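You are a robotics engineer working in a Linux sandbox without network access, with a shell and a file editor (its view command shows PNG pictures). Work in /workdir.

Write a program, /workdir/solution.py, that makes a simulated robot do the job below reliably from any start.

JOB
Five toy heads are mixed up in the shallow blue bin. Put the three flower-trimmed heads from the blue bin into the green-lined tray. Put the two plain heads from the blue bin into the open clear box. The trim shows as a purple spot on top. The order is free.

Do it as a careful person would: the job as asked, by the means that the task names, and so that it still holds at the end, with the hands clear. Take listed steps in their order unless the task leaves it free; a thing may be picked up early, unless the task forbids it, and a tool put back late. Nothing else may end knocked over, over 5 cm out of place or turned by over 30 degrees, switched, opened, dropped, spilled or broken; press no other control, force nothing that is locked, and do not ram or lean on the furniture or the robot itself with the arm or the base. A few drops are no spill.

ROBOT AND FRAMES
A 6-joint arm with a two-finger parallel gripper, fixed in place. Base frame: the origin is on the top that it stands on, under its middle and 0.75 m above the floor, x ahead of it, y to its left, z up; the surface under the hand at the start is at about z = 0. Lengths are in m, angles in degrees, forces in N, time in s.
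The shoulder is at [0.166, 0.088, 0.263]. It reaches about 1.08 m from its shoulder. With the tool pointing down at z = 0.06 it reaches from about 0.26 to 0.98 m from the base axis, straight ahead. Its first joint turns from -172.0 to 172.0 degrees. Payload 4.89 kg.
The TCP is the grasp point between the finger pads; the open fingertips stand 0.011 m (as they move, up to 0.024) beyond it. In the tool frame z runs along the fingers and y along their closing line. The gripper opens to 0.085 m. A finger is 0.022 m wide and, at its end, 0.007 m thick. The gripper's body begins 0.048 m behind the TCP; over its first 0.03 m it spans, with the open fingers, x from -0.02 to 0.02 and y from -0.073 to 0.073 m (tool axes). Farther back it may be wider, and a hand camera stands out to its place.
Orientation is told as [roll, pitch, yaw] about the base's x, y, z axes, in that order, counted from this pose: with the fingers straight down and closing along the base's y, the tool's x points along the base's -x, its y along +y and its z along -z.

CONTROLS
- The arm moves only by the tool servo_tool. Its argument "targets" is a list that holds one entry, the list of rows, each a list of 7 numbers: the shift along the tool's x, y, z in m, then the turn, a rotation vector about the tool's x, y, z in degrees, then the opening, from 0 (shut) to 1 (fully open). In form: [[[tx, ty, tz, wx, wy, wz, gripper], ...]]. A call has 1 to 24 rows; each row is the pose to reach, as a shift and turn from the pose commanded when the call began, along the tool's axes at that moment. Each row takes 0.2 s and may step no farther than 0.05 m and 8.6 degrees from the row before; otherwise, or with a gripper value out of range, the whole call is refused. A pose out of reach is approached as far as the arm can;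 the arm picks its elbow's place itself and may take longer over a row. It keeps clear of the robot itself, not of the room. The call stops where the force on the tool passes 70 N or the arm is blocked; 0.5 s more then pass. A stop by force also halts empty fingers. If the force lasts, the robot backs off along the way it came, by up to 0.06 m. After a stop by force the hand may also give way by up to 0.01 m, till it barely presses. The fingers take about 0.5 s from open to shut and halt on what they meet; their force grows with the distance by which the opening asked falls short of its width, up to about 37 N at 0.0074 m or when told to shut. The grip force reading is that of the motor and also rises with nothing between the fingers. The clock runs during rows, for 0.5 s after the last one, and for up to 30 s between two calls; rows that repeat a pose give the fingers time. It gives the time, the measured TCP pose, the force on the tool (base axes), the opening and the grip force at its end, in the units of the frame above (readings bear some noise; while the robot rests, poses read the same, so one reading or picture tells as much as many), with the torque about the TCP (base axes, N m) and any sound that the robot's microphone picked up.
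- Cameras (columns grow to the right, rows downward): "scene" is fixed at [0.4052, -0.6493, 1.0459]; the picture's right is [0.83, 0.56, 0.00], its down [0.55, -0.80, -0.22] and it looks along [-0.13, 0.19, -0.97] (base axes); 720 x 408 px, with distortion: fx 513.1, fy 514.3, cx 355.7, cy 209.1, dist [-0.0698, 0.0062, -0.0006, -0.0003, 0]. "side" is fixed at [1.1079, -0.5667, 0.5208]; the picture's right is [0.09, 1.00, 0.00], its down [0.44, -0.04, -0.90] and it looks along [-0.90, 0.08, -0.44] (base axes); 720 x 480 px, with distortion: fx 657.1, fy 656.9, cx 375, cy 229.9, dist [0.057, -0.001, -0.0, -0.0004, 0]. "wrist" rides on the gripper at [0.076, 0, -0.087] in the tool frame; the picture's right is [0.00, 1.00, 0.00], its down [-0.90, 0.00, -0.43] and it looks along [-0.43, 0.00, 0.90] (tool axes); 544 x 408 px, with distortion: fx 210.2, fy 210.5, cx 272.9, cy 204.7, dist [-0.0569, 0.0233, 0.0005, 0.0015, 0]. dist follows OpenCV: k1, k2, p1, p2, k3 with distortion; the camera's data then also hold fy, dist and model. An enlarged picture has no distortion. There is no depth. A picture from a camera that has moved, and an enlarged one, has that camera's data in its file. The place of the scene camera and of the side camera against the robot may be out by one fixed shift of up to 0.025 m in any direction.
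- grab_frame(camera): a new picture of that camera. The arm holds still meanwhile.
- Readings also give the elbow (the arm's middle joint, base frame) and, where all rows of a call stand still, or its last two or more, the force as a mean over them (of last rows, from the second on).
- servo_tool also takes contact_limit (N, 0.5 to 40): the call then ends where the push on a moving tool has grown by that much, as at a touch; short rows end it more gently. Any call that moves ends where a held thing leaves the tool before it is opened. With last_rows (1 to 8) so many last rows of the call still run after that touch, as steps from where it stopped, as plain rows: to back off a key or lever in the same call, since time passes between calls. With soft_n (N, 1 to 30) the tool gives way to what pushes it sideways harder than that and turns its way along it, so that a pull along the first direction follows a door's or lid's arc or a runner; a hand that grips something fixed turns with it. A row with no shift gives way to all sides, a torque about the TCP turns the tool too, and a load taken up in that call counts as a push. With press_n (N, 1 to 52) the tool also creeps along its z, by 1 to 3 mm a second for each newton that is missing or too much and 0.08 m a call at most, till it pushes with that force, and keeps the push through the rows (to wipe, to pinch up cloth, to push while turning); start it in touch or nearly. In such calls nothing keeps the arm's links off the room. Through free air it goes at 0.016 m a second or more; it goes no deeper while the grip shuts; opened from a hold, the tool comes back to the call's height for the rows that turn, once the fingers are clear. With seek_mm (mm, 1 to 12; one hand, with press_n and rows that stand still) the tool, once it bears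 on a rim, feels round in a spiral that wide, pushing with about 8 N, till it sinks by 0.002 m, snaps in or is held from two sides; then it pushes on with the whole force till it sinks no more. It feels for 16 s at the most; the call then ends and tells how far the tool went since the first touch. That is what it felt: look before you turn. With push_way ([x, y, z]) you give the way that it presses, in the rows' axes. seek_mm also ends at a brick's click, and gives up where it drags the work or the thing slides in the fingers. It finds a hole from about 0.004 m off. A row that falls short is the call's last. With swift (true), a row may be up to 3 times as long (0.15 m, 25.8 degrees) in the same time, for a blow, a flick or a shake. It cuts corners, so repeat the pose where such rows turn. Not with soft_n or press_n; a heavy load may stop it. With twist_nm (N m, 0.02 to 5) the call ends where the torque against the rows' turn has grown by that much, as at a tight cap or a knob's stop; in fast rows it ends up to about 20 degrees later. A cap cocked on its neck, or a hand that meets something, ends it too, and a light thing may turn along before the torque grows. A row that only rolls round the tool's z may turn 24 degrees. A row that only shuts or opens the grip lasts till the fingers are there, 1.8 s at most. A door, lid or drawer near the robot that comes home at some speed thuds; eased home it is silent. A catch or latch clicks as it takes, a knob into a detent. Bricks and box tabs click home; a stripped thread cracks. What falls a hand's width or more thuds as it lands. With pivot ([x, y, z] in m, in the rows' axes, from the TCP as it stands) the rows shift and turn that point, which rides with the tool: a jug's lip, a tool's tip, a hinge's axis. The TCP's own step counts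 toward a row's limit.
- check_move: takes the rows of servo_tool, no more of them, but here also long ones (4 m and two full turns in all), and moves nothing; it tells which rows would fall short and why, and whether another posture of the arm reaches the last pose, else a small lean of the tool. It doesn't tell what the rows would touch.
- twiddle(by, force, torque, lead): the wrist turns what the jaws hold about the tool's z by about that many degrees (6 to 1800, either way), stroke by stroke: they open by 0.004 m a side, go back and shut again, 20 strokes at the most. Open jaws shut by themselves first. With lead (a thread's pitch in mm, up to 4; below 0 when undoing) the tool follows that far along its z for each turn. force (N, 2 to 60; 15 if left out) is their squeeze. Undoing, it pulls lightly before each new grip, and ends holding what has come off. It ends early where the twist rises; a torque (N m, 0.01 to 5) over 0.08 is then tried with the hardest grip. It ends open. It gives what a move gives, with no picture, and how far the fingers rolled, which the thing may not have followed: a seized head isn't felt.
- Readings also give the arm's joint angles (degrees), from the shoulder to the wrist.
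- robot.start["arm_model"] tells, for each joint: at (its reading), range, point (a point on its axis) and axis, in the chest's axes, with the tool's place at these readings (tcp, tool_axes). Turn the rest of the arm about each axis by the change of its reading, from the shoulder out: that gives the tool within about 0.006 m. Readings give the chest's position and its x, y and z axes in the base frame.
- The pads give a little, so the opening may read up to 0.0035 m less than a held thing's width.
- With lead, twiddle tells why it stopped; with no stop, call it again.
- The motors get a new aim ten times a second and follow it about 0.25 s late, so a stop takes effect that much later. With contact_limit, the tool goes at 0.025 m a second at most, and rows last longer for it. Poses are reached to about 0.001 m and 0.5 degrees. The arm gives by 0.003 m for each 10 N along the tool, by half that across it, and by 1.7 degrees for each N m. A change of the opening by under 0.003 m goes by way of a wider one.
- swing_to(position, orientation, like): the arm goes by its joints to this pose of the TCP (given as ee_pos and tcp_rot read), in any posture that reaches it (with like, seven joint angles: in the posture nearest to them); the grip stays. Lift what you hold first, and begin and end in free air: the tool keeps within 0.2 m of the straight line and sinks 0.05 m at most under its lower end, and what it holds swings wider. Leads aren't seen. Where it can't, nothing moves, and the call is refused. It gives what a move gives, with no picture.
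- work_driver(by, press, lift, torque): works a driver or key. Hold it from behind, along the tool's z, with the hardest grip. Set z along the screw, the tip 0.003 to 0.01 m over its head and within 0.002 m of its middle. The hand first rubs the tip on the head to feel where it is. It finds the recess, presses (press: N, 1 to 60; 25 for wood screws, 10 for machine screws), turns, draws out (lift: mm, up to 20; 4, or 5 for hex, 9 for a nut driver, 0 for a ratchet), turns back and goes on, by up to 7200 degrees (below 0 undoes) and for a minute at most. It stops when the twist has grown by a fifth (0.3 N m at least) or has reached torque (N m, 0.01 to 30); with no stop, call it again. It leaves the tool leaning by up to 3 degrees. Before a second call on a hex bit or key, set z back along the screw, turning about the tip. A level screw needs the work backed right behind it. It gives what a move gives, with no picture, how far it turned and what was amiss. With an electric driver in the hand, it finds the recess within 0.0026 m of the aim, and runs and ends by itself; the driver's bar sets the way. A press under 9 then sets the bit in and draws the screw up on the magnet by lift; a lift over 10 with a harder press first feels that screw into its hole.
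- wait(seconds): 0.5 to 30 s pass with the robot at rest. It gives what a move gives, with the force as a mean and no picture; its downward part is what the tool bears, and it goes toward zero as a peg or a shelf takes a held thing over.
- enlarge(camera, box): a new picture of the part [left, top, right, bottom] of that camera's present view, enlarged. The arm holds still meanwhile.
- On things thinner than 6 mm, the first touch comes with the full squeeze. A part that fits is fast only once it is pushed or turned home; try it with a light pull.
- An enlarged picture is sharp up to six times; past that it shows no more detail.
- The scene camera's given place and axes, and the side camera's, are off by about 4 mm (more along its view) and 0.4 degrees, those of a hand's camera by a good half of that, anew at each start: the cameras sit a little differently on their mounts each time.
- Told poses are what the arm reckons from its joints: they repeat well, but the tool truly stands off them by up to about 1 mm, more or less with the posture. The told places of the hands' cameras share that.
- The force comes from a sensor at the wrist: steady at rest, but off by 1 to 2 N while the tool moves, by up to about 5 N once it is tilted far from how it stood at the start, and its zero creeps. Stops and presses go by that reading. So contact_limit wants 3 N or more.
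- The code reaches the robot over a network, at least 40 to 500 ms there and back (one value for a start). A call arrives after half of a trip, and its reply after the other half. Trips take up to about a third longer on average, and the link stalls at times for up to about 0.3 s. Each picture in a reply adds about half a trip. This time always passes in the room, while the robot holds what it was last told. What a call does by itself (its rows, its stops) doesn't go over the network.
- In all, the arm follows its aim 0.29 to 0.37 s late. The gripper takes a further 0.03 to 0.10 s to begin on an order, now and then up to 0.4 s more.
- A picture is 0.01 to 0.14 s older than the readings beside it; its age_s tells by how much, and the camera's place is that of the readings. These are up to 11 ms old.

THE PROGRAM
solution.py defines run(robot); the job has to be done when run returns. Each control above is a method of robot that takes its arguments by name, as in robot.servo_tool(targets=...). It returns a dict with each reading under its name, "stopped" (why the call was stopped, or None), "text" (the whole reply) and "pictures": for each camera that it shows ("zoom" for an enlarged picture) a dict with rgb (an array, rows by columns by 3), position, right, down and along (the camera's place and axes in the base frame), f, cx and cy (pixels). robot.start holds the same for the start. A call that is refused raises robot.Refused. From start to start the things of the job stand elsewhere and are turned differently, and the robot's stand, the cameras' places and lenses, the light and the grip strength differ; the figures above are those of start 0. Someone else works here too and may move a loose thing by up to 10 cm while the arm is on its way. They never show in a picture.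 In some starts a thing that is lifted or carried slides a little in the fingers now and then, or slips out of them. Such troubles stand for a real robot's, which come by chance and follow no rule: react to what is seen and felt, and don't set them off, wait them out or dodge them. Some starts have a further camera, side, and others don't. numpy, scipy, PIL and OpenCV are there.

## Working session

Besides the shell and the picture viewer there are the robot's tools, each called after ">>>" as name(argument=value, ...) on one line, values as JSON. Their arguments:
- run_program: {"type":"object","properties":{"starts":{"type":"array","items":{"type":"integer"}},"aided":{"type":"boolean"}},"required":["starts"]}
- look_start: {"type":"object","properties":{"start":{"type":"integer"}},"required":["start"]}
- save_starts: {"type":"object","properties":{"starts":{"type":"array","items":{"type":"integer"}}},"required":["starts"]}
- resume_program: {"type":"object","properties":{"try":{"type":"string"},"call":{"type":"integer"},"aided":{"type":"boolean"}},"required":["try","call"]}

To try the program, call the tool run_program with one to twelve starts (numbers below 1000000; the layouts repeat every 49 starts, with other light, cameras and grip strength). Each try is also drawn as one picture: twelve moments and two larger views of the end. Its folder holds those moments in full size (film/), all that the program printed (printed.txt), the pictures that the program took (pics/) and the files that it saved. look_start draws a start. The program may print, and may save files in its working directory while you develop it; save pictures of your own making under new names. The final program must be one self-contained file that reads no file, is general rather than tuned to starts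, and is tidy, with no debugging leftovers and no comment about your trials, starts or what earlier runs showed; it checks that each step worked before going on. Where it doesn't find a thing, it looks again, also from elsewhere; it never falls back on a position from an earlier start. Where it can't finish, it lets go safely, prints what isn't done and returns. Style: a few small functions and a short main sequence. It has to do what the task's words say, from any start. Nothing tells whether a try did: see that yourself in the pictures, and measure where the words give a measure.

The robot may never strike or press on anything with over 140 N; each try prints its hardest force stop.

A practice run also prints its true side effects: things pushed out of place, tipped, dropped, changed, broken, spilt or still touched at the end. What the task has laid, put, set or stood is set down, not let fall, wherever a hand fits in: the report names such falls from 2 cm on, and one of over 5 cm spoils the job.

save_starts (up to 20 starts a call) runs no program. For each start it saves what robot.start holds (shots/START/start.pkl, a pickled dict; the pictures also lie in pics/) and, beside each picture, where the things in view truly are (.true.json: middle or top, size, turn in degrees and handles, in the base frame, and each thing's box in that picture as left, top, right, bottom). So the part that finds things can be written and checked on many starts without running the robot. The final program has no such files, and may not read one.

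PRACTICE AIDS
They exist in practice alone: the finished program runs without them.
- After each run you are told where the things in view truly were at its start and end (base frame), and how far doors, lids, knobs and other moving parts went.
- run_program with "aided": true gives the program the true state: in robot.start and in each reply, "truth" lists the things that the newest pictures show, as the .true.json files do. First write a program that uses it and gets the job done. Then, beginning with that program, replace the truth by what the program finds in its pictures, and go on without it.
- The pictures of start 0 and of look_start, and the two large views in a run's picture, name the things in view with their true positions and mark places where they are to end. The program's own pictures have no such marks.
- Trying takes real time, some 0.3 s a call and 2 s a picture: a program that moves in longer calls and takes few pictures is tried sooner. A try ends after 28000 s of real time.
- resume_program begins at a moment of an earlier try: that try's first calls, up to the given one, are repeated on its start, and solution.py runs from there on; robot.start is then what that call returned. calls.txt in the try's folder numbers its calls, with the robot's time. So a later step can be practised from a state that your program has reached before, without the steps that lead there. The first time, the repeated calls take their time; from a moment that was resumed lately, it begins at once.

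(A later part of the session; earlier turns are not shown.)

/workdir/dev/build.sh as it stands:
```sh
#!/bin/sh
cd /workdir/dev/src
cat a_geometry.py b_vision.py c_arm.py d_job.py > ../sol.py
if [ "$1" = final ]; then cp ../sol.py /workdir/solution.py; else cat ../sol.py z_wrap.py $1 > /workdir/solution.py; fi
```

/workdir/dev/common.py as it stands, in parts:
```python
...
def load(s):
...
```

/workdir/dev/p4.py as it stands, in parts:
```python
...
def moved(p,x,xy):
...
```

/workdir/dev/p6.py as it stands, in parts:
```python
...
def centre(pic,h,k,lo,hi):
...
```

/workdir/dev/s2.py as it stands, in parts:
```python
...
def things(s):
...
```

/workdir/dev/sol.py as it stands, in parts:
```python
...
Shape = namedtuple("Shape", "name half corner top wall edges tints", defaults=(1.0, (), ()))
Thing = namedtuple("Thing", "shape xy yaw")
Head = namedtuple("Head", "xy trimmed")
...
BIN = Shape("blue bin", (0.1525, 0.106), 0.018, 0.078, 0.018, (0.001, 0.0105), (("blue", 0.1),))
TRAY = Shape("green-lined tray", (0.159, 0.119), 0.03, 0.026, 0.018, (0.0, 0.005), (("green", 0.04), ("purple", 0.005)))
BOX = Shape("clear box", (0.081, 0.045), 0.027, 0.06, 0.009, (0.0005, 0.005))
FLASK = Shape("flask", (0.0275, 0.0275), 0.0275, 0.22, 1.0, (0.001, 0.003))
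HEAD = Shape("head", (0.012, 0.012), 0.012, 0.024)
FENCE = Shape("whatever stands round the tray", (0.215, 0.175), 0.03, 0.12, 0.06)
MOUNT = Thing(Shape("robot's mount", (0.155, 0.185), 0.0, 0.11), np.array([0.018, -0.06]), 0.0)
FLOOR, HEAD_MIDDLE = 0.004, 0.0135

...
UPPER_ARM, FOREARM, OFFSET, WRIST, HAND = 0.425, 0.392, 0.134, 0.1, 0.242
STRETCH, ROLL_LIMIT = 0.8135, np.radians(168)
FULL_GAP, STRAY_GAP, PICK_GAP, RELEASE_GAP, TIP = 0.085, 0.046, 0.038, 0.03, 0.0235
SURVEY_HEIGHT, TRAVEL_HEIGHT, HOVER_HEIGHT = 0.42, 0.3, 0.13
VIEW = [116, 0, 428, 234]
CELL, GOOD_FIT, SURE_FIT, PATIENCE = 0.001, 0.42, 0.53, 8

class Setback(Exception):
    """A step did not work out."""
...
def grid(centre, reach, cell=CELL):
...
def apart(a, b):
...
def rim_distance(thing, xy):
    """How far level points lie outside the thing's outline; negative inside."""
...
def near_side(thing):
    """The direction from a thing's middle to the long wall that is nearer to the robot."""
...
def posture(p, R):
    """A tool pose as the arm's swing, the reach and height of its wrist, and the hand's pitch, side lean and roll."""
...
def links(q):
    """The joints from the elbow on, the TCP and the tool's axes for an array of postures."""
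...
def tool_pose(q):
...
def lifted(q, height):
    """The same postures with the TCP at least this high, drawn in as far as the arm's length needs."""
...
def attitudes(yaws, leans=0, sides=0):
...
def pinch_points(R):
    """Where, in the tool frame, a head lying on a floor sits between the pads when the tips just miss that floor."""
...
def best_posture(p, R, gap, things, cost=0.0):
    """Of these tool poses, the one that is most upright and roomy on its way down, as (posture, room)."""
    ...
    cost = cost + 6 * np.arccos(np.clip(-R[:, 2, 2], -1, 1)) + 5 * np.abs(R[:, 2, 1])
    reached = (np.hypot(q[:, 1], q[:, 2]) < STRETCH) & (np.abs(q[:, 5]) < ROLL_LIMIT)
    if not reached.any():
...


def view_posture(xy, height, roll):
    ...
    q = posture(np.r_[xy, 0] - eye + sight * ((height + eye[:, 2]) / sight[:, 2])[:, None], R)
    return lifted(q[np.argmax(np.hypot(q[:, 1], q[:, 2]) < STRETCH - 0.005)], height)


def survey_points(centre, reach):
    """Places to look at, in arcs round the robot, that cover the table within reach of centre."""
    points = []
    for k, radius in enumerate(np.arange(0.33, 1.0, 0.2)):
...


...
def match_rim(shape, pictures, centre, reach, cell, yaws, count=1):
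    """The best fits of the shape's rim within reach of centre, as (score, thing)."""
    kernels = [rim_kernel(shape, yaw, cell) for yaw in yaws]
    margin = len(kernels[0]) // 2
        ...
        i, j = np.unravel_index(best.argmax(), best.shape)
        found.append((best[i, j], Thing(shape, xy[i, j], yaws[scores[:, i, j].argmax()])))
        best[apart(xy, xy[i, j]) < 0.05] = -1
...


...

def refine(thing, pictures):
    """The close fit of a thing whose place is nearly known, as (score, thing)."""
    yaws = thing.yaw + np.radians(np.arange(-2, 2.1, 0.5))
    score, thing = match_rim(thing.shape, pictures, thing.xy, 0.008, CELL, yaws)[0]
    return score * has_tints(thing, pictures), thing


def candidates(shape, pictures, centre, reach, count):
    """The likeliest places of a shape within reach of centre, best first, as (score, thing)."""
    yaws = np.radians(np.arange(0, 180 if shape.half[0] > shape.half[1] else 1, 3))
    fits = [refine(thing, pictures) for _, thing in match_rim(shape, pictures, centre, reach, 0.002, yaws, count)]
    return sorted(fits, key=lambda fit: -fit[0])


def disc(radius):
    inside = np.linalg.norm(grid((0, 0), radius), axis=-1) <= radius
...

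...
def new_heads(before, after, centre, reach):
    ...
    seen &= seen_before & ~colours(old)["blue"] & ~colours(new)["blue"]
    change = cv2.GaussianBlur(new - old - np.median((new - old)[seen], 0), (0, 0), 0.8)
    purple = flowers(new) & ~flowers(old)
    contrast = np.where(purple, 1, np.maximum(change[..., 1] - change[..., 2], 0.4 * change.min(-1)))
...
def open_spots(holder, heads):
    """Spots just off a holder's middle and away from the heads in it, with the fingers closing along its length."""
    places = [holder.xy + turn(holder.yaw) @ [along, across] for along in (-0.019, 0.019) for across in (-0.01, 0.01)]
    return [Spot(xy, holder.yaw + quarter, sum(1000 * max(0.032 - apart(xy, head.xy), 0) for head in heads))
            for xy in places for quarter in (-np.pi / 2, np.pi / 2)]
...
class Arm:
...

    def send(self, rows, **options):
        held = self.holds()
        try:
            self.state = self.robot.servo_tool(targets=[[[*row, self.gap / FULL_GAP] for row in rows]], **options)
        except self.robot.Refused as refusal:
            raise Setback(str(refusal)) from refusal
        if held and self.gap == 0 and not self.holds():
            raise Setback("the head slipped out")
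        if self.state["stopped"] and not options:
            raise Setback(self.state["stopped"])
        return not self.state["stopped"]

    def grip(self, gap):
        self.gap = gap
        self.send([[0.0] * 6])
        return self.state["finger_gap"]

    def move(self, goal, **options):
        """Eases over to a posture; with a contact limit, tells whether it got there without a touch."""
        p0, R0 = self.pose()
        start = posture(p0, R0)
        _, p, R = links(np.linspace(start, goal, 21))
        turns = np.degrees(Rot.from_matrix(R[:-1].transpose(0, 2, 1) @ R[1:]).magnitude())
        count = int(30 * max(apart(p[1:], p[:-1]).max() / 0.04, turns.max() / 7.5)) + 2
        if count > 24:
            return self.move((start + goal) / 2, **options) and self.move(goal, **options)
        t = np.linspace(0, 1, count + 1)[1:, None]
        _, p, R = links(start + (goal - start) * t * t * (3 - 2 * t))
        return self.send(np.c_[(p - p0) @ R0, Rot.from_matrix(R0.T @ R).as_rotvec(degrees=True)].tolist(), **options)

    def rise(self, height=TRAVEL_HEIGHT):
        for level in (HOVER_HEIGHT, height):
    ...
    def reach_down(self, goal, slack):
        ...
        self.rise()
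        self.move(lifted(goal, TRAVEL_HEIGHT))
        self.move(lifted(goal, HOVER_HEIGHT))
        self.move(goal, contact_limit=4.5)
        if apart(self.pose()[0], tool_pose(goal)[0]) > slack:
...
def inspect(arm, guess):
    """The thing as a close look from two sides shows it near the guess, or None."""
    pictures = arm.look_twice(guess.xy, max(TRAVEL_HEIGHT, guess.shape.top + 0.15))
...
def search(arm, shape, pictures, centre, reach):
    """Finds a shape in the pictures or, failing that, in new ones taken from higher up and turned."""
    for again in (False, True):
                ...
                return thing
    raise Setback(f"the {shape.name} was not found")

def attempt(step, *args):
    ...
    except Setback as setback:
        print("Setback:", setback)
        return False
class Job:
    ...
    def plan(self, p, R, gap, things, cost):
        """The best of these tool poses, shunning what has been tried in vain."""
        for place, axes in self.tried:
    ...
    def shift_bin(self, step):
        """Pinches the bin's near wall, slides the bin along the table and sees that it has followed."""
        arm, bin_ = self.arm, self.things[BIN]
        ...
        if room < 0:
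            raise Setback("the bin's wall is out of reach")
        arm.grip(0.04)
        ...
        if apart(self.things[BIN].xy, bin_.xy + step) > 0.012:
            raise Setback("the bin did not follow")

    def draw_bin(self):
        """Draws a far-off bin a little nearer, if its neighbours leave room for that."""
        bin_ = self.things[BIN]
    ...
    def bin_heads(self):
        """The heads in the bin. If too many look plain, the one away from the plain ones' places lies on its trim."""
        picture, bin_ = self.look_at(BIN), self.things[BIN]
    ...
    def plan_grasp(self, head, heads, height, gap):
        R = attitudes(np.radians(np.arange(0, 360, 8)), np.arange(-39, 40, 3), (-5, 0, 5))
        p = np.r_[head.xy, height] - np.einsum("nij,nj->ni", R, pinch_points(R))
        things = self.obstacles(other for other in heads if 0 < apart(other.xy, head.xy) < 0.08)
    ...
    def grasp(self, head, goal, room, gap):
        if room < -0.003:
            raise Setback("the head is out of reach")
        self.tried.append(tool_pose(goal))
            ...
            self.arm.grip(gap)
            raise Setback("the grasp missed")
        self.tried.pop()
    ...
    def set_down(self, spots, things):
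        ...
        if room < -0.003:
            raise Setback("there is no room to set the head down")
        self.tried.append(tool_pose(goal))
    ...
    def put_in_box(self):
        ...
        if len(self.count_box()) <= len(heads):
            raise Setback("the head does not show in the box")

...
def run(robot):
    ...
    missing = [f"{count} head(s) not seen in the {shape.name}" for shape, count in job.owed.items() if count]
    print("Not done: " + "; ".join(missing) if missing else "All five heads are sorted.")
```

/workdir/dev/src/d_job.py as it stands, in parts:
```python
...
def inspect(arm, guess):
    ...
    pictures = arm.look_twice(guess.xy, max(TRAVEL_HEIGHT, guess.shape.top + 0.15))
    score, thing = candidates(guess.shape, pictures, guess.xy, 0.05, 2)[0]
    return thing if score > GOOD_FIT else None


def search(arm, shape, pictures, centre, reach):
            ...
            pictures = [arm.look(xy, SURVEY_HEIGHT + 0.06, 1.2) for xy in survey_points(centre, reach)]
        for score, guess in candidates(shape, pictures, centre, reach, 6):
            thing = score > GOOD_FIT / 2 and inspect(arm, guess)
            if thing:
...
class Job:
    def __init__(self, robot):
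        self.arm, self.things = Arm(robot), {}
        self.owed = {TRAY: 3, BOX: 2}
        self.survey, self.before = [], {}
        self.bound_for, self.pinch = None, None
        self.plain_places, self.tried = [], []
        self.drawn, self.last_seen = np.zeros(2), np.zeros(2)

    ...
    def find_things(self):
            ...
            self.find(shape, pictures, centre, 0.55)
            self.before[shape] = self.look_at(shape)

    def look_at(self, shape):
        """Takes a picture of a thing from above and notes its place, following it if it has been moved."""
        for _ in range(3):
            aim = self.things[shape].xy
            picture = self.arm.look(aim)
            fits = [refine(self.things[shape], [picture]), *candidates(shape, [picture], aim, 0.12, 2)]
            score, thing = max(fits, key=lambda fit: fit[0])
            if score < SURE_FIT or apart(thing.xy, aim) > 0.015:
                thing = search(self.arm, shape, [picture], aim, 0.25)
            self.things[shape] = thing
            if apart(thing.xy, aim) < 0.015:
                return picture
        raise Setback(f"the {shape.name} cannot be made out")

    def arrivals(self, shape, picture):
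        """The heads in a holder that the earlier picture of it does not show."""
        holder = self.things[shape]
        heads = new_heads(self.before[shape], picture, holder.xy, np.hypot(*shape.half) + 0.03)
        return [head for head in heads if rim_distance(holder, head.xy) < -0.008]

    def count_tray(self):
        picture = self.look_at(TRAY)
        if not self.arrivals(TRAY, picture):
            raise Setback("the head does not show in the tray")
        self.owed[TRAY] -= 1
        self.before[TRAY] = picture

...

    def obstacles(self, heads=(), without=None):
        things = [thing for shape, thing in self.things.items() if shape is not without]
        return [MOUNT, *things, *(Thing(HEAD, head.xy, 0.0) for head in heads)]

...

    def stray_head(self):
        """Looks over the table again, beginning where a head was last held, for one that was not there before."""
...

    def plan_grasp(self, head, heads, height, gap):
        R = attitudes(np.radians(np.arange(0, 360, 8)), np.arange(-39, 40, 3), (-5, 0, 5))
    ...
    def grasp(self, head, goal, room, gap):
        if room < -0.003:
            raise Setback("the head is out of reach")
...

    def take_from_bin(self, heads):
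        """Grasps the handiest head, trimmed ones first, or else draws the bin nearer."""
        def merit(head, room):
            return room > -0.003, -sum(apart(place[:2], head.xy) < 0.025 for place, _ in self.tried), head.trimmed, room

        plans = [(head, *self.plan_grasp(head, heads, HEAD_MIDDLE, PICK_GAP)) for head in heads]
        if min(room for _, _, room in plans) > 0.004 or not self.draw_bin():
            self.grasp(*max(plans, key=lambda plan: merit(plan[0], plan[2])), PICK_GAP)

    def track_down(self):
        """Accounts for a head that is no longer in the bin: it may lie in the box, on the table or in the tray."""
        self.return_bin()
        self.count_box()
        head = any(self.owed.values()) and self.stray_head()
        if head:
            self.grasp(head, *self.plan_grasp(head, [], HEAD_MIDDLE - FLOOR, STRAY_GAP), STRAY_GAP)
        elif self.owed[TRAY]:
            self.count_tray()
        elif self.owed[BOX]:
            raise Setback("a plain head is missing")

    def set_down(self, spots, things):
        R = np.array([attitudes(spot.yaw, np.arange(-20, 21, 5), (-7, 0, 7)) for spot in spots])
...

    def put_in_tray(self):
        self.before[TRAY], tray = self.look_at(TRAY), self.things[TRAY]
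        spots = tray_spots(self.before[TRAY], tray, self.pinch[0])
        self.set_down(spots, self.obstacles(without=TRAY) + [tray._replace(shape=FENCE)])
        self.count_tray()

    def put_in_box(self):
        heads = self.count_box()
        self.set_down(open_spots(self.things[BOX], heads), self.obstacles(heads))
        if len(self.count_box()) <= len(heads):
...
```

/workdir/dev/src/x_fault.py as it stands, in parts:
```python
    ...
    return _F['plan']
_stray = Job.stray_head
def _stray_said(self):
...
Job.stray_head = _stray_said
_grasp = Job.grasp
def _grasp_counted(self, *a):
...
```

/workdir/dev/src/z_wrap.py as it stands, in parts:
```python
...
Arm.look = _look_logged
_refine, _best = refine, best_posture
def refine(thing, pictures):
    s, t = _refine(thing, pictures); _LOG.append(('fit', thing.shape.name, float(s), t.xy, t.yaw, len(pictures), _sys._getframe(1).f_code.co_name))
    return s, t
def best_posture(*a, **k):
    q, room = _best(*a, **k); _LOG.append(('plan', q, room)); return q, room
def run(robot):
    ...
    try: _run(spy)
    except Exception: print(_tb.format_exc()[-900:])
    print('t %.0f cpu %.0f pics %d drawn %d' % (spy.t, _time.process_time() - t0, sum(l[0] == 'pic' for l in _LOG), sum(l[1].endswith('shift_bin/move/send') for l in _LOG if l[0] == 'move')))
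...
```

View /workdir/dev/r2.png

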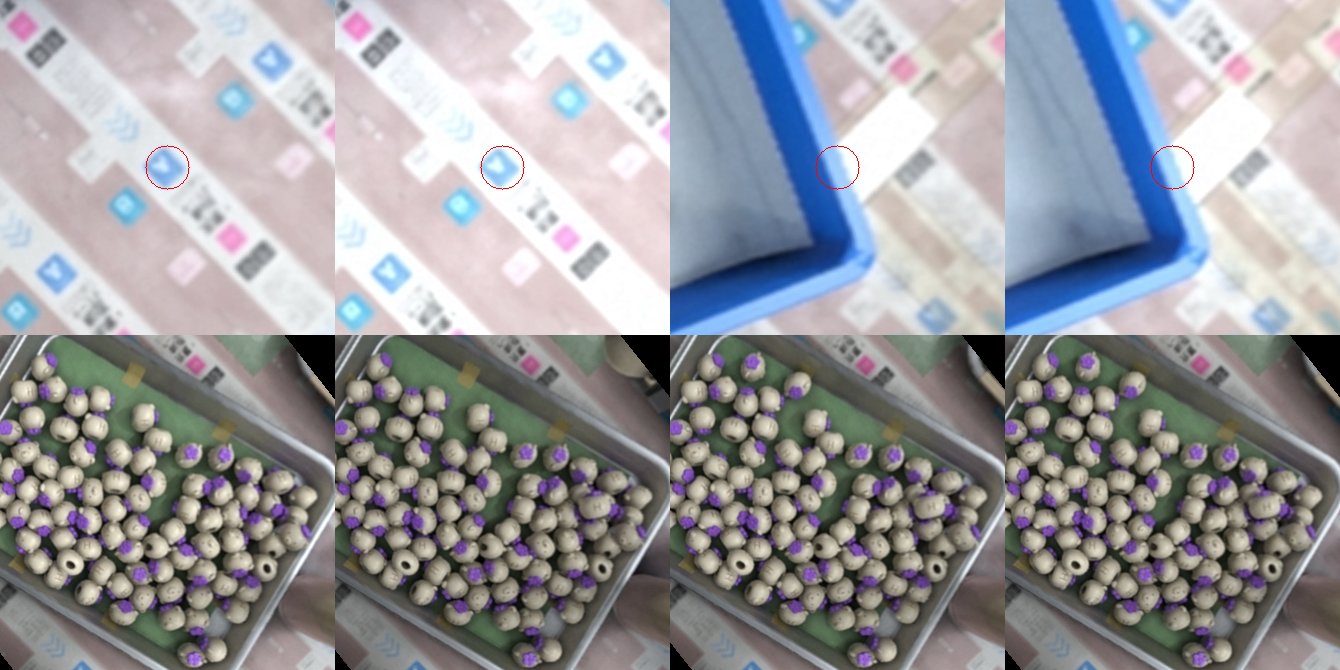

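```bash
cd /workdir/dev/src; python - <<'E'
def sub(s, old, new):
    assert s.count(old) == 1, (s.count(old), old)
    return s.replace(old, new)
def between(s, a, b, new):
    return s[:s.index(a)] + new + s[s.index(b):]

s=open('a_geometry.py').read()
s=sub(s,'Thing = namedtuple("Thing", "shape xy yaw")','Thing = namedtuple("Thing", "shape xy yaw fit", defaults=(0.0, 0.0))')
s=sub(s,'np.array([0.018, -0.06]), 0.0)','np.array([0.018, -0.06]))')
s=sub(s,"STRETCH, ROLL_LIMIT = 0.8135, np.radians(168)","STRETCH, SWING_LIMIT, ROLL_LIMIT = 0.8135, np.radians(-105), np.radians(168)")
s=sub(s,"CELL, GOOD_FIT, SURE_FIT, PATIENCE = 0.001, 0.42, 0.53, 8","CELL, GOOD_FIT, PATIENCE = 0.001, 0.42, 8")
s=sub(s,"< STRETCH) & (np.abs(q[:, 5]) < ROLL_LIMIT)","< STRETCH) & (q[:, 0] > SWING_LIMIT) & (np.abs(q[:, 5]) < ROLL_LIMIT)")
s=sub(s,"""    return lifted(q[np.argmax(np.hypot""","""    q[:, 0] = np.maximum(q[:, 0], SWING_LIMIT)
    return lifted(q[np.argmax(np.hypot""")
open('a_geometry.py','w').write(s)

s=open('b_vision.py').read()
s=sub(s,'within reach of centre, as (score, thing)."""\n    kernels','within reach of centre."""\n    kernels')
s=sub(s,"found.append((best[i, j], Thing(shape, xy[i, j], yaws[scores[:, i, j].argmax()])))","found.append(Thing(shape, xy[i, j], yaws[scores[:, i, j].argmax()], best[i, j]))")
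s=between(s,"def refine","def disc",'''def refine(thing, pictures):
    """The close fit of a thing whose place is nearly known."""
    yaws = thing.yaw + np.radians(np.arange(-2, 2.1, 0.5))
    thing = match_rim(thing.shape, pictures, thing.xy, 0.008, CELL, yaws)[0]
    return thing if has_tints(thing, pictures) else thing._replace(fit=0.0)


def candidates(shape, pictures, centre, reach, count, guesses=()):
    """The likeliest places of a shape within reach of centre, best first."""
    yaws = np.radians(np.arange(0, 180 if shape.half[0] > shape.half[1] else 1, 3))
    rough = [*guesses, *match_rim(shape, pictures, centre, reach, 0.002, yaws, count)]
    return sorted((refine(thing, pictures) for thing in rough), key=lambda thing: -thing.fit)


''')
s=sub(s,"""    change = cv2.GaussianBlur(new - old - np.median((new - old)[seen], 0), (0, 0), 0.8)
""","""    gain = np.median((new - old)[seen], 0)
    white = WHITE + np.minimum(gain, 0)
    change = cv2.GaussianBlur(np.minimum(new, white) - np.minimum(old + gain, white), (0, 0), 0.8)
""")
s=sub(s,"for along in (-0.019, 0.019) for across in (-0.01, 0.01)]","for along in (-0.019, 0.019)\n              for across in (-0.01, 0, 0.01)]")
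open('b_vision.py','w').write(s)
s=open('a_geometry.py').read()
s=sub(s,"VIEW = [116, 0, 428, 234]","VIEW, WHITE = [116, 0, 428, 234], np.float32(np.log(260))")
open('a_geometry.py','w').write(s)

s=open('c_arm.py').read()
s=between(s,"    def send","    def rise",'''    def send(self, rows, **options):
        try:
            self.state = self.robot.servo_tool(targets=[[[*row, self.gap / FULL_GAP] for row in rows]], **options)
        except self.robot.Refused as refusal:
            raise Setback(str(refusal)) from refusal

    def grip(self, gap):
        self.gap = gap
        self.send([[0.0] * 6])
        return self.state["finger_gap"]

    def move(self, goal, **options):
        """Eases over to a posture, or up to a touch if a contact limit is given, and tells whether it got there."""
        held, (p0, R0) = self.holds(), self.pose()
        start = posture(p0, R0)
        _, p, R = links(np.linspace(start, goal, 21))
        turns = np.degrees(Rot.from_matrix(R[:-1].transpose(0, 2, 1) @ R[1:]).magnitude())
        count = int(30 * max(apart(p[1:], p[:-1]).max() / 0.04, turns.max() / 7.5)) + 2
        if count > 24:
            return self.move((start + goal) / 2, **options) and self.move(goal, **options)
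        t = np.linspace(0, 1, count + 1)[1:, None]
        _, p, R = links(start + (goal - start) * t * t * (3 - 2 * t))
        self.send(np.c_[(p - p0) @ R0, Rot.from_matrix(R0.T @ R).as_rotvec(degrees=True)].tolist(), **options)
        if held and not self.holds():
            raise Setback("the head slipped out")
        if self.state["stopped"] and not options:
            raise Setback(self.state["stopped"])
        return np.abs(posture(*self.pose()) - goal).max() < 0.04

''')
s=sub(s,"""        self.move(lifted(goal, TRAVEL_HEIGHT))
        self.move(lifted(goal, HOVER_HEIGHT))
""","""        if not (self.move(lifted(goal, TRAVEL_HEIGHT)) and self.move(lifted(goal, HOVER_HEIGHT))):
            raise Setback("the arm cannot get there")
""")
open('c_arm.py','w').write(s)

s=open('d_job.py').read()
s=sub(s,"""    score, thing = candidates(guess.shape, pictures, guess.xy, 0.05, 2)[0]
    return thing if score > GOOD_FIT else None""","""    thing = candidates(guess.shape, pictures, guess.xy, 0.12, 3, [guess])[0]
    return thing if thing.fit > GOOD_FIT else None""")
s=sub(s,"""        for score, guess in candidates(shape, pictures, centre, reach, 6):
            thing = score > GOOD_FIT / 2""","""        for guess in candidates(shape, pictures, centre, reach, 6):
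            thing = guess.fit > GOOD_FIT / 2""")
s=between(s,"    def look_at","    def obstacles",'''    def look_at(self, shape):
        """Takes a picture of a thing from above and notes its place, following it if it has been moved."""
        for _ in range(3):
            known = self.things[shape]
            picture = self.arm.look(known.xy)
            thing = refine(known, [picture])
            if thing.fit < 0.85 * known.fit:
                thing = inspect(self.arm, known) or search(self.arm, shape, [picture], known.xy, 0.25)
            self.things[shape] = thing
            if apart(thing.xy, known.xy) < 0.015:
                return picture
        raise Setback(f"the {shape.name} cannot be made out")

    def arrivals(self, shape, before):
        """The heads in a holder that an earlier picture of it does not show."""
        after, holder = self.look_at(shape), self.things[shape]
        heads = new_heads(before, after, holder.xy, np.hypot(*shape.half) + 0.03)
        return [head for head in heads if rim_distance(holder, head.xy) < -0.008]

    def recount(self, shape):
        """Counts the heads that have come into a holder since the start."""
        heads = self.arrivals(shape, self.first_look[shape])
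        self.owed[shape] = max(DUE[shape] - len(heads), 0)
        return heads

''')
s=s.replace("self.before[shape] = self.look_at(shape)","self.first_look[shape] = self.look_at(shape)").replace("self.survey, self.before =","self.survey, self.first_look =")
s=sub(s,"self.owed = {TRAY: 3, BOX: 2}","self.owed = dict(DUE)")
s=s.replace("self.count_box()","self.recount(BOX)")
s=sub(s,"Thing(HEAD, head.xy, 0.0)","Thing(HEAD, head.xy)")
s=between(s,"    def put_in_tray","    def put_in_box",'''    def put_in_tray(self):
        before, tray = self.look_at(TRAY), self.things[TRAY]
        spots = tray_spots(before, tray, self.pinch[0])
        self.set_down(spots, self.obstacles(without=TRAY) + [tray._replace(shape=FENCE)])
        if not self.arrivals(TRAY, before):
            raise Setback("the head does not show in the tray")
        self.owed[TRAY] -= 1

''')
s=between(s,"    def stray_head","    def plan_grasp",'''    def stray_heads(self):
        """Looks over the table again, beginning where a head was last held, for heads that were not there before."""
        self.arm.grip(FULL_GAP)
        for xy, before in sorted(self.survey, key=lambda view: apart(view[0], self.last_held)):
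            for head in new_heads(before, self.arm.look(xy, SURVEY_HEIGHT), xy, 0.25):
                if all(rim_distance(thing, head.xy) > -0.008 for thing in self.things.values()):
                    yield head._replace(trimmed=self.owed[TRAY] > 0 and (head.trimmed or not self.owed[BOX]))

    def misses(self, head):
        return sum(apart(place[:2], head.xy) < 0.025 for place, _ in self.tried)

''')
s=s.replace("last_seen","last_held")
s=between(s,"    def take_from_bin","    def set_down",'''    def take_from_bin(self, heads):
        """Grasps the handiest head, trimmed ones first, or else draws the bin nearer."""
        plans = [(head, *self.plan_grasp(head, heads, HEAD_MIDDLE, PICK_GAP)) for head in heads]
        merits = [(room > LEAST_ROOM, -self.misses(head), head.trimmed, room) for head, _, room in plans]
        if min(room for _, _, room in plans) > 0.004 or not self.draw_bin():
            self.grasp(*plans[merits.index(max(merits))], PICK_GAP)

    def track_down(self):
        """Accounts for a head that is no longer in the bin: it may lie in the box, on the table or in the tray."""
        self.return_bin()
        self.recount(BOX)
        for head in self.stray_heads() if any(self.owed.values()) else ():
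            goal, room = self.plan_grasp(head, [], HEAD_MIDDLE - FLOOR, STRAY_GAP)
            if room > LEAST_ROOM and self.misses(head) < 2:
                return self.grasp(head, goal, room, STRAY_GAP)
        if self.owed[TRAY]:
            self.recount(TRAY)
        if any(self.owed.values()):
            raise Setback("a head is missing")

''')
s=s.replace("room < -0.003","room < LEAST_ROOM")
open('d_job.py','w').write(s)
s=open('a_geometry.py').read()
s=sub(s,"FLOOR, HEAD_MIDDLE = 0.004, 0.0135","DUE = {TRAY: 3, BOX: 2}\nFLOOR, HEAD_MIDDLE, LEAST_ROOM = 0.004, 0.0135, -0.003")
open('a_geometry.py','w').write(s)

s=open('z_wrap.py').read()
s=sub(s,"s, t = _refine(thing, pictures); _LOG.append(('fit', thing.shape.name, float(s),","t = _refine(thing, pictures); _LOG.append(('fit', thing.shape.name, float(t.fit),")
s=sub(s,"    return s, t\n","    return t\n")
s=sub(s,"except Exception: print(_tb.format_exc()[-900:])","except Exception: print(_tb.format_exc()[-500:])")
s=sub(s,"_refine, _best = refine","""_inspect = inspect
def inspect(arm, guess):
    t = _inspect(arm, guess)
    if t is None or 'look_at' in _stack(): print('  inspect', guess.shape.name, guess.xy.round(3), round(float(guess.fit), 2), t and (t.xy.round(3), round(float(t.fit), 2)))
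    return t
_refine, _best = refine""")
open('z_wrap.py','w').write(s)
s=open('x_fault.py').read()
s=between(s,"_stray = Job.stray_head","_grasp = Job.grasp","""_stray = Job.stray_heads
def _stray_said(self):
    for h in _stray(self):
        print('  stray', h.xy.round(3), h.trimmed, self.arm.robot.t); yield h
Job.stray_heads = _stray_said
""")
open('x_fault.py','w').write(s)
E
../build.sh x_fault.py; cd ..; cat > q14.py <<'E'
import pickle,sys
from sol import *
from common import *
np.set_printoptions(precision=3,suppress=True,linewidth=200)
for d in ('016_start225','016_start223'):
    L=pickle.load(open(f'/workdir/runs/{d}/log.pkl','rb'))
    S=[l[2] for l in L if l[0]=='pic' and l[1].endswith('find_things/look')]
    N=[(l[2],l[4]) for l in L if l[0]=='pic' and 'stray_head' in l[1]]
    last=lambda sh:[Thing(sh,l[3],l[4]) for l in L if l[0]=='fit' and l[1]==sh.name and l[6]=='look_at'][-1]
    th=[last(s) for s in(BIN,TRAY,BOX)]
    for pic,t in N:
        b=min(S,key=lambda s:apart(np.array(s['position']),np.array(pic['position'])))
        c=(np.array(pic['position'])+np.array(pic['along'])*0)[:2]
        ray=np.array(pic['along'])+np.array(pic['right'])*(pic['rgb'].shape[1]/2-pic['cx'])/pic['f']+np.array(pic['down'])*(pic['rgb'].shape[0]/2-pic['cy'])/pic['f']
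        c=(pic['position']-ray*pic['position'][2]/ray[2])[:2]
        H=[h for h in new_heads(b,pic,c,0.25) if all(rim_distance(x,h.xy)>-0.008 for x in th)]
        if H: print(d,t,H)
    T=[l[2] for l in L if l[0]=='pic' and 'look_at:tray' in l[1]]
    print([[h.xy.round(3).tolist() for h in new_heads(T[0],p,th[1].xy,0.23) if rim_distance(th[1],h.xy)<-0.008] for p in T[-1:]])
# box counts and tray arrivals on old logs
for d in sorted(glob.glob('/workdir/runs/01[0124]_*')):
    L=pickle.load(open(d+'/log.pkl','rb')); out=[]
    for sh in (BOX,TRAY):
        P=[]
        for i,l in enumerate(L):
            if l[0]=='fit' and l[1]==sh.name and l[6] in('relocate','look_at'): P.append((L[i-1][2],Thing(sh,l[3],l[4])))
        cnt=lambda a,b,t:len([h for h in new_heads(a,b,t.xy,np.hypot(*sh.half)+0.03) if rim_distance(t,h.xy)<-0.008])
        out.append(''.join(str(cnt(P[0][0],b,t)) for b,t in P[1:]))
    print(d[-5:],out,end='; ')
E
python q14.py
```

```text
[[[0.702, -0.403], [0.586, -0.514], [0.546, -0.533]]]
[[[0.428, -0.814], [0.393, -0.87], [0.412, -0.854], [0.431, -0.736], [0.409, -0.727], [0.444, -0.713], [0.404, -0.775]]]
rt100 ['112', '11223']; rt101 ['112', '11334']; rt102 ['112', '11323']; rt103 ['112', '43445']; rt104 ['112', '21427']; rt105 ['112', '11223']; rt106 ['112', '11223']; rt107 ['112', '22445']; rt108 ['112', '11323']; rt109 ['112', '11223']; rt110 ['112', '55657']; rt111 ['112', '11334']; rt112 ['112', '11435']; rt113 ['112', '11327']; rt114 ['112', '44556']; rt115 ['112', '11229']; 10126 ['112', '22334']; t1117 ['112', '22335']; t2118 ['112', '11223']; t3119 ['112', '44657']; t4120 ['112', '11233']; t5121 ['112', '113334']; t6122 ['112', '1110911']; t7123 ['112', '33556']; t8124 ['112', '055657']; t9125 ['112', '113334']; rt143 ['0112', '11223']; rt211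 ['0112', '323435']; rt212 ['0112', '22334']; rt213 ['0112', '11224']; 
```

```bash
cd /workdir/dev/src; cat > d_job.py <<'E'
# ---------------------------------------------------------------- the job

def inspect(arm, guess):
    """The thing as a close look from two sides shows it near the guess, or None."""
    pictures = arm.look_twice(guess.xy, max(TRAVEL_HEIGHT, guess.shape.top + 0.15))
    thing = candidates(guess.shape, pictures, guess.xy, 0.12, 3, [guess])[0]
    return thing if thing.fit > GOOD_FIT else None


def search(arm, shape, pictures, centre, reach):
    """Finds a shape in the pictures or, failing that, in new ones taken from higher up and turned."""
    for again in (False, True):
        if again:
            pictures = [arm.look(xy, SURVEY_HEIGHT + 0.06, 1.2) for xy in survey_points(centre, reach)]
        for guess in candidates(shape, pictures, centre, reach, 6):
            thing = guess.fit > GOOD_FIT / 2 and inspect(arm, guess)
            if thing:
                return thing
    raise Setback(f"the {shape.name} was not found")


def attempt(step, *args):
    try:
        step(*args)
        return True
    except Setback as setback:
        print("Setback:", setback)
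        return False


class Job:
    def __init__(self, robot):
        self.arm, self.things, self.owed = Arm(robot), {}, dict(DUE)
        self.survey, self.empty_box = [], None
        self.bound_for, self.pinch, self.last_held = None, None, np.zeros(2)
        self.plain_places, self.tried, self.vain_searches = [], [], 0
        self.drawn = np.zeros(2)

    def find(self, shape, pictures, centre, reach):
        self.things[shape] = search(self.arm, shape, pictures, centre, reach)

    def find_things(self):
        self.find(BIN, [self.arm.robot.start["pictures"]["scene"]], np.array([0.55, 0.0]), 0.7)
        centre = self.things[BIN].xy
        self.arm.calibrate(self.things[BIN])
        self.survey = [(xy, self.arm.look(xy, SURVEY_HEIGHT)) for xy in survey_points(centre, 0.47)]
        pictures = [picture for _, picture in self.survey]
        attempt(self.find, FLASK, pictures, centre, 0.5)
        self.find(TRAY, pictures, centre, 0.55)
        self.find(BOX, pictures, centre, 0.55)
        self.empty_box = self.look_at(BOX)

    def look_at(self, shape):
        """Takes a picture of a thing from above and notes its place, following it if it has been moved."""
        for _ in range(3):
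            known = self.things[shape]
            picture = self.arm.look(known.xy)
            thing = refine(known, [picture])
            if thing.fit < 0.85 * known.fit:
                thing = inspect(self.arm, known) or search(self.arm, shape, [picture], known.xy, 0.25)
            self.things[shape] = thing
            if apart(thing.xy, known.xy) < 0.015:
                return picture
        raise Setback(f"the {shape.name} cannot be made out")

    def arrivals(self, shape, before):
        """The heads in a holder that an earlier picture of it does not show."""
        after, holder = self.look_at(shape), self.things[shape]
        heads = new_heads(before, after, holder.xy, np.hypot(*shape.half) + 0.03)
        return [head for head in heads if rim_distance(holder, head.xy) < -0.008]

    def box_heads(self):
        heads = self.arrivals(BOX, self.empty_box)
        self.owed[BOX] = max(DUE[BOX] - len(heads), 0)
        return heads

    def bin_heads(self):
        """The heads in the bin. If too many look plain, the one away from the plain ones' places lies on its trim."""
        picture, bin_ = self.look_at(BIN), self.things[BIN]
        heads = heads_in_bin(picture, bin_)
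        heads = heads or max((heads_in_bin(other, bin_) for other in self.arm.look_twice(bin_.xy)), key=len)
        trimmed, plain = [head for head in heads if head.trimmed], [head for head in heads if not head.trimmed]
        plain.sort(key=lambda head: min((apart(head.xy - bin_.xy, xy) for xy in self.plain_places), default=0))
        while len(plain) > self.owed[BOX] and len(trimmed) < self.owed[TRAY]:
            trimmed.append(plain.pop()._replace(trimmed=True))
        self.plain_places = [head.xy - bin_.xy for head in plain]
        return trimmed * (self.owed[TRAY] > 0) + plain * (self.owed[BOX] > 0)

    def stray_heads(self):
        """Looks over the table again, beginning where a head was last held, for heads that were not there before."""
        self.arm.grip(FULL_GAP)
        for xy, before in sorted(self.survey, key=lambda view: apart(view[0], self.last_held)):
            for head in new_heads(before, self.arm.look(xy, SURVEY_HEIGHT), xy, 0.25):
                if all(rim_distance(thing, head.xy) > -0.008 for thing in self.things.values()):
                    yield head._replace(trimmed=self.owed[TRAY] > 0 and (head.trimmed or not self.owed[BOX]))

    def obstacles(self, heads=(), without=None):
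        things = [thing for shape, thing in self.things.items() if shape is not without]
        return [MOUNT, *things, *(Thing(HEAD, head.xy) for head in heads)]

    def misses(self, head):
        return sum(apart(place[:2], head.xy) < 0.025 for place, _ in self.tried)

    def plan(self, p, R, gap, things, cost):
        """The best of these tool poses, shunning what has been tried in vain."""
        for place, axes in self.tried:
            cost = cost + 4 * (apart(p, place) < 0.025) * (R[:, :, 1] @ axes[:, 1]) ** 2
        return best_posture(p, R, gap, things, cost)

    def shift_bin(self, step):
        """Pinches the bin's near wall, slides the bin along the table and sees that it has followed."""
        arm, bin_ = self.arm, self.things[BIN]
        p = np.tile(np.r_[bin_.xy + near_side(bin_) * 0.1, BIN.top + 0.002], (2, 1))
        goal, room = best_posture(p, attitudes([bin_.yaw, bin_.yaw + np.pi]), 0.04, self.obstacles(without=BIN))
        if room < 0:
            raise Setback("the bin's wall is out of reach")
        arm.grip(0.04)
        arm.reach_down(goal, 0.005)
        arm.grip(0.008)
        p, R = arm.pose()
        arm.move(posture(p + np.r_[step, 0], R), contact_limit=15)
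        arm.grip(0.04)
        self.things[BIN] = bin_._replace(xy=bin_.xy + step)
        self.look_at(BIN)
        self.drawn = self.drawn + self.things[BIN].xy - bin_.xy
        if apart(self.things[BIN].xy, bin_.xy + step) > 0.012:
            raise Setback("the bin did not follow")

    def draw_bin(self):
        """Draws a far-off bin a little nearer, if its neighbours leave room for that."""
        bin_ = self.things[BIN]
        xy = grid(bin_.xy, 0.25, 0.003)
        taken = xy[np.min([rim_distance(thing, xy) for thing in self.obstacles(without=BIN)], 0) < 0.006]
        for length in np.arange(0.043, 0.015, -0.005):
            step = near_side(bin_) * length
            if np.linalg.norm(bin_.xy) > 0.95 and (rim_distance(bin_, taken - step) > 0).all():
                self.shift_bin(step)
                return True
        return False

    def return_bin(self):
        if np.linalg.norm(self.drawn) > 0.012:
            self.look_at(BIN)
            self.shift_bin(-self.drawn)

    def plan_grasp(self, head, heads, height, gap):
        R = attitudes(np.radians(np.arange(0, 360, 8)), np.arange(-39, 40, 3), (-5, 0, 5))
        p = np.r_[head.xy, height] - np.einsum("nij,nj->ni", R, pinch_points(R))
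        things = self.obstacles(other for other in heads if 0 < apart(other.xy, head.xy) < 0.08)
        return self.plan(p, R, gap, things, 0.5 * np.abs(R[:, :2, 1] @ near_side(self.things[BIN])))

    def grasp(self, head, goal, room, gap):
        if room < LEAST_ROOM:
            raise Setback("the head is out of reach")
        self.tried.append(tool_pose(goal))
        self.arm.grip(gap)
        self.arm.reach_down(goal, 0.006)
        if not 0.016 < self.arm.grip(0) < 0.03:
            self.arm.grip(gap)
            raise Setback("the grasp missed")
        self.tried.pop()
        self.bound_for, self.pinch = TRAY if head.trimmed else BOX, pinch_points(tool_pose(goal)[1][None])[0]

    def take_from_bin(self, heads):
        """Grasps the handiest head, trimmed ones first, or else draws the bin nearer."""
        plans = [(head, *self.plan_grasp(head, heads, HEAD_MIDDLE, PICK_GAP)) for head in heads]
        merits = [(room > LEAST_ROOM, -self.misses(head), head.trimmed, room) for head, _, room in plans]
        if min(room for _, _, room in plans) > 0.004 or not self.draw_bin():
            self.grasp(*plans[merits.index(max(merits))], PICK_GAP)

    def take_from_table(self):
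        for head in self.stray_heads():
            goal, room = self.plan_grasp(head, [], HEAD_MIDDLE - FLOOR, STRAY_GAP)
            if room > LEAST_ROOM and self.misses(head) < 2:
                self.grasp(head, goal, room, STRAY_GAP)
                return
        self.vain_searches += 1

    def fetch(self):
        """Takes a head from the bin or, if none is left there, one that has fallen beside it or its holder."""
        heads = self.bin_heads()
        if heads:
            self.take_from_bin(heads)
            return
        self.return_bin()
        self.box_heads()
        if any(self.owed.values()):
            self.take_from_table()

    def set_down(self, spots, things):
        R = np.array([attitudes(spot.yaw, np.arange(-20, 21, 5), (-7, 0, 7)) for spot in spots])
        p = np.array([np.r_[spot.xy, HEAD_MIDDLE] for spot in spots])[:, None] - R @ self.pinch
        cost = np.repeat([spot.cost for spot in spots], R.shape[1])
        goal, room = self.plan(p.reshape(-1, 3), R.reshape(-1, 3, 3), RELEASE_GAP, things, cost)
        if room < LEAST_ROOM:
            raise Setback("there is no room to set the head down")
        self.tried.append(tool_pose(goal))
        self.arm.reach_down(goal, 0.015)
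        self.arm.grip(RELEASE_GAP)
        self.tried.pop()

    def put_in_tray(self):
        before, tray = self.look_at(TRAY), self.things[TRAY]
        spots = tray_spots(before, tray, self.pinch[0])
        self.set_down(spots, self.obstacles(without=TRAY) + [tray._replace(shape=FENCE)])
        if not self.arrivals(TRAY, before):
            raise Setback("the head does not show in the tray")
        self.owed[TRAY] -= 1

    def put_in_box(self):
        heads = self.box_heads()
        self.set_down(open_spots(self.things[BOX], heads), self.obstacles(heads))
        if len(self.box_heads()) <= len(heads):
            raise Setback("the head does not show in the box")

    def put_back(self):
        heads = self.bin_heads()
        self.set_down(open_spots(self.things[BIN], heads), self.obstacles(heads))

    def sort_heads(self):
        setbacks = 0
        while any(self.owed.values()) and setbacks < PATIENCE and self.vain_searches < 2:
            if self.arm.holds():
                setbacks += not attempt(self.put_in_tray if self.bound_for is TRAY else self.put_in_box)
                self.last_held = self.arm.pose()[0][:2]
            else:
                setbacks += not attempt(self.fetch)

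    def tidy_up(self):
        """Empties the hand, puts the bin back where it stood and lifts the hand clear."""
        for _ in range(4):
            attempt(self.put_back if self.arm.holds() else self.return_bin)
        attempt(self.arm.rise)

    def undone(self):
        undone = [f"{count} head(s) not seen going into the {shape.name}" for shape, count in self.owed.items() if count]
        return undone + ["the bin is not back in its place"] * int(np.linalg.norm(self.drawn) > 0.012)


def run(robot):
    job = Job(robot)
    if attempt(job.find_things) or attempt(job.find_things):
        job.sort_heads()
    job.tidy_up()
    print("Not done: " + "; ".join(job.undone()) if job.undone() else "All five heads are sorted.")
E
../build.sh x_fault.py; awk 'length>120{print FILENAME": "FNR}' ../sol.py; python -c "
import sys; sys.path.insert(0,'/workdir'); import solution"
```

```text
../sol.py: 654
```

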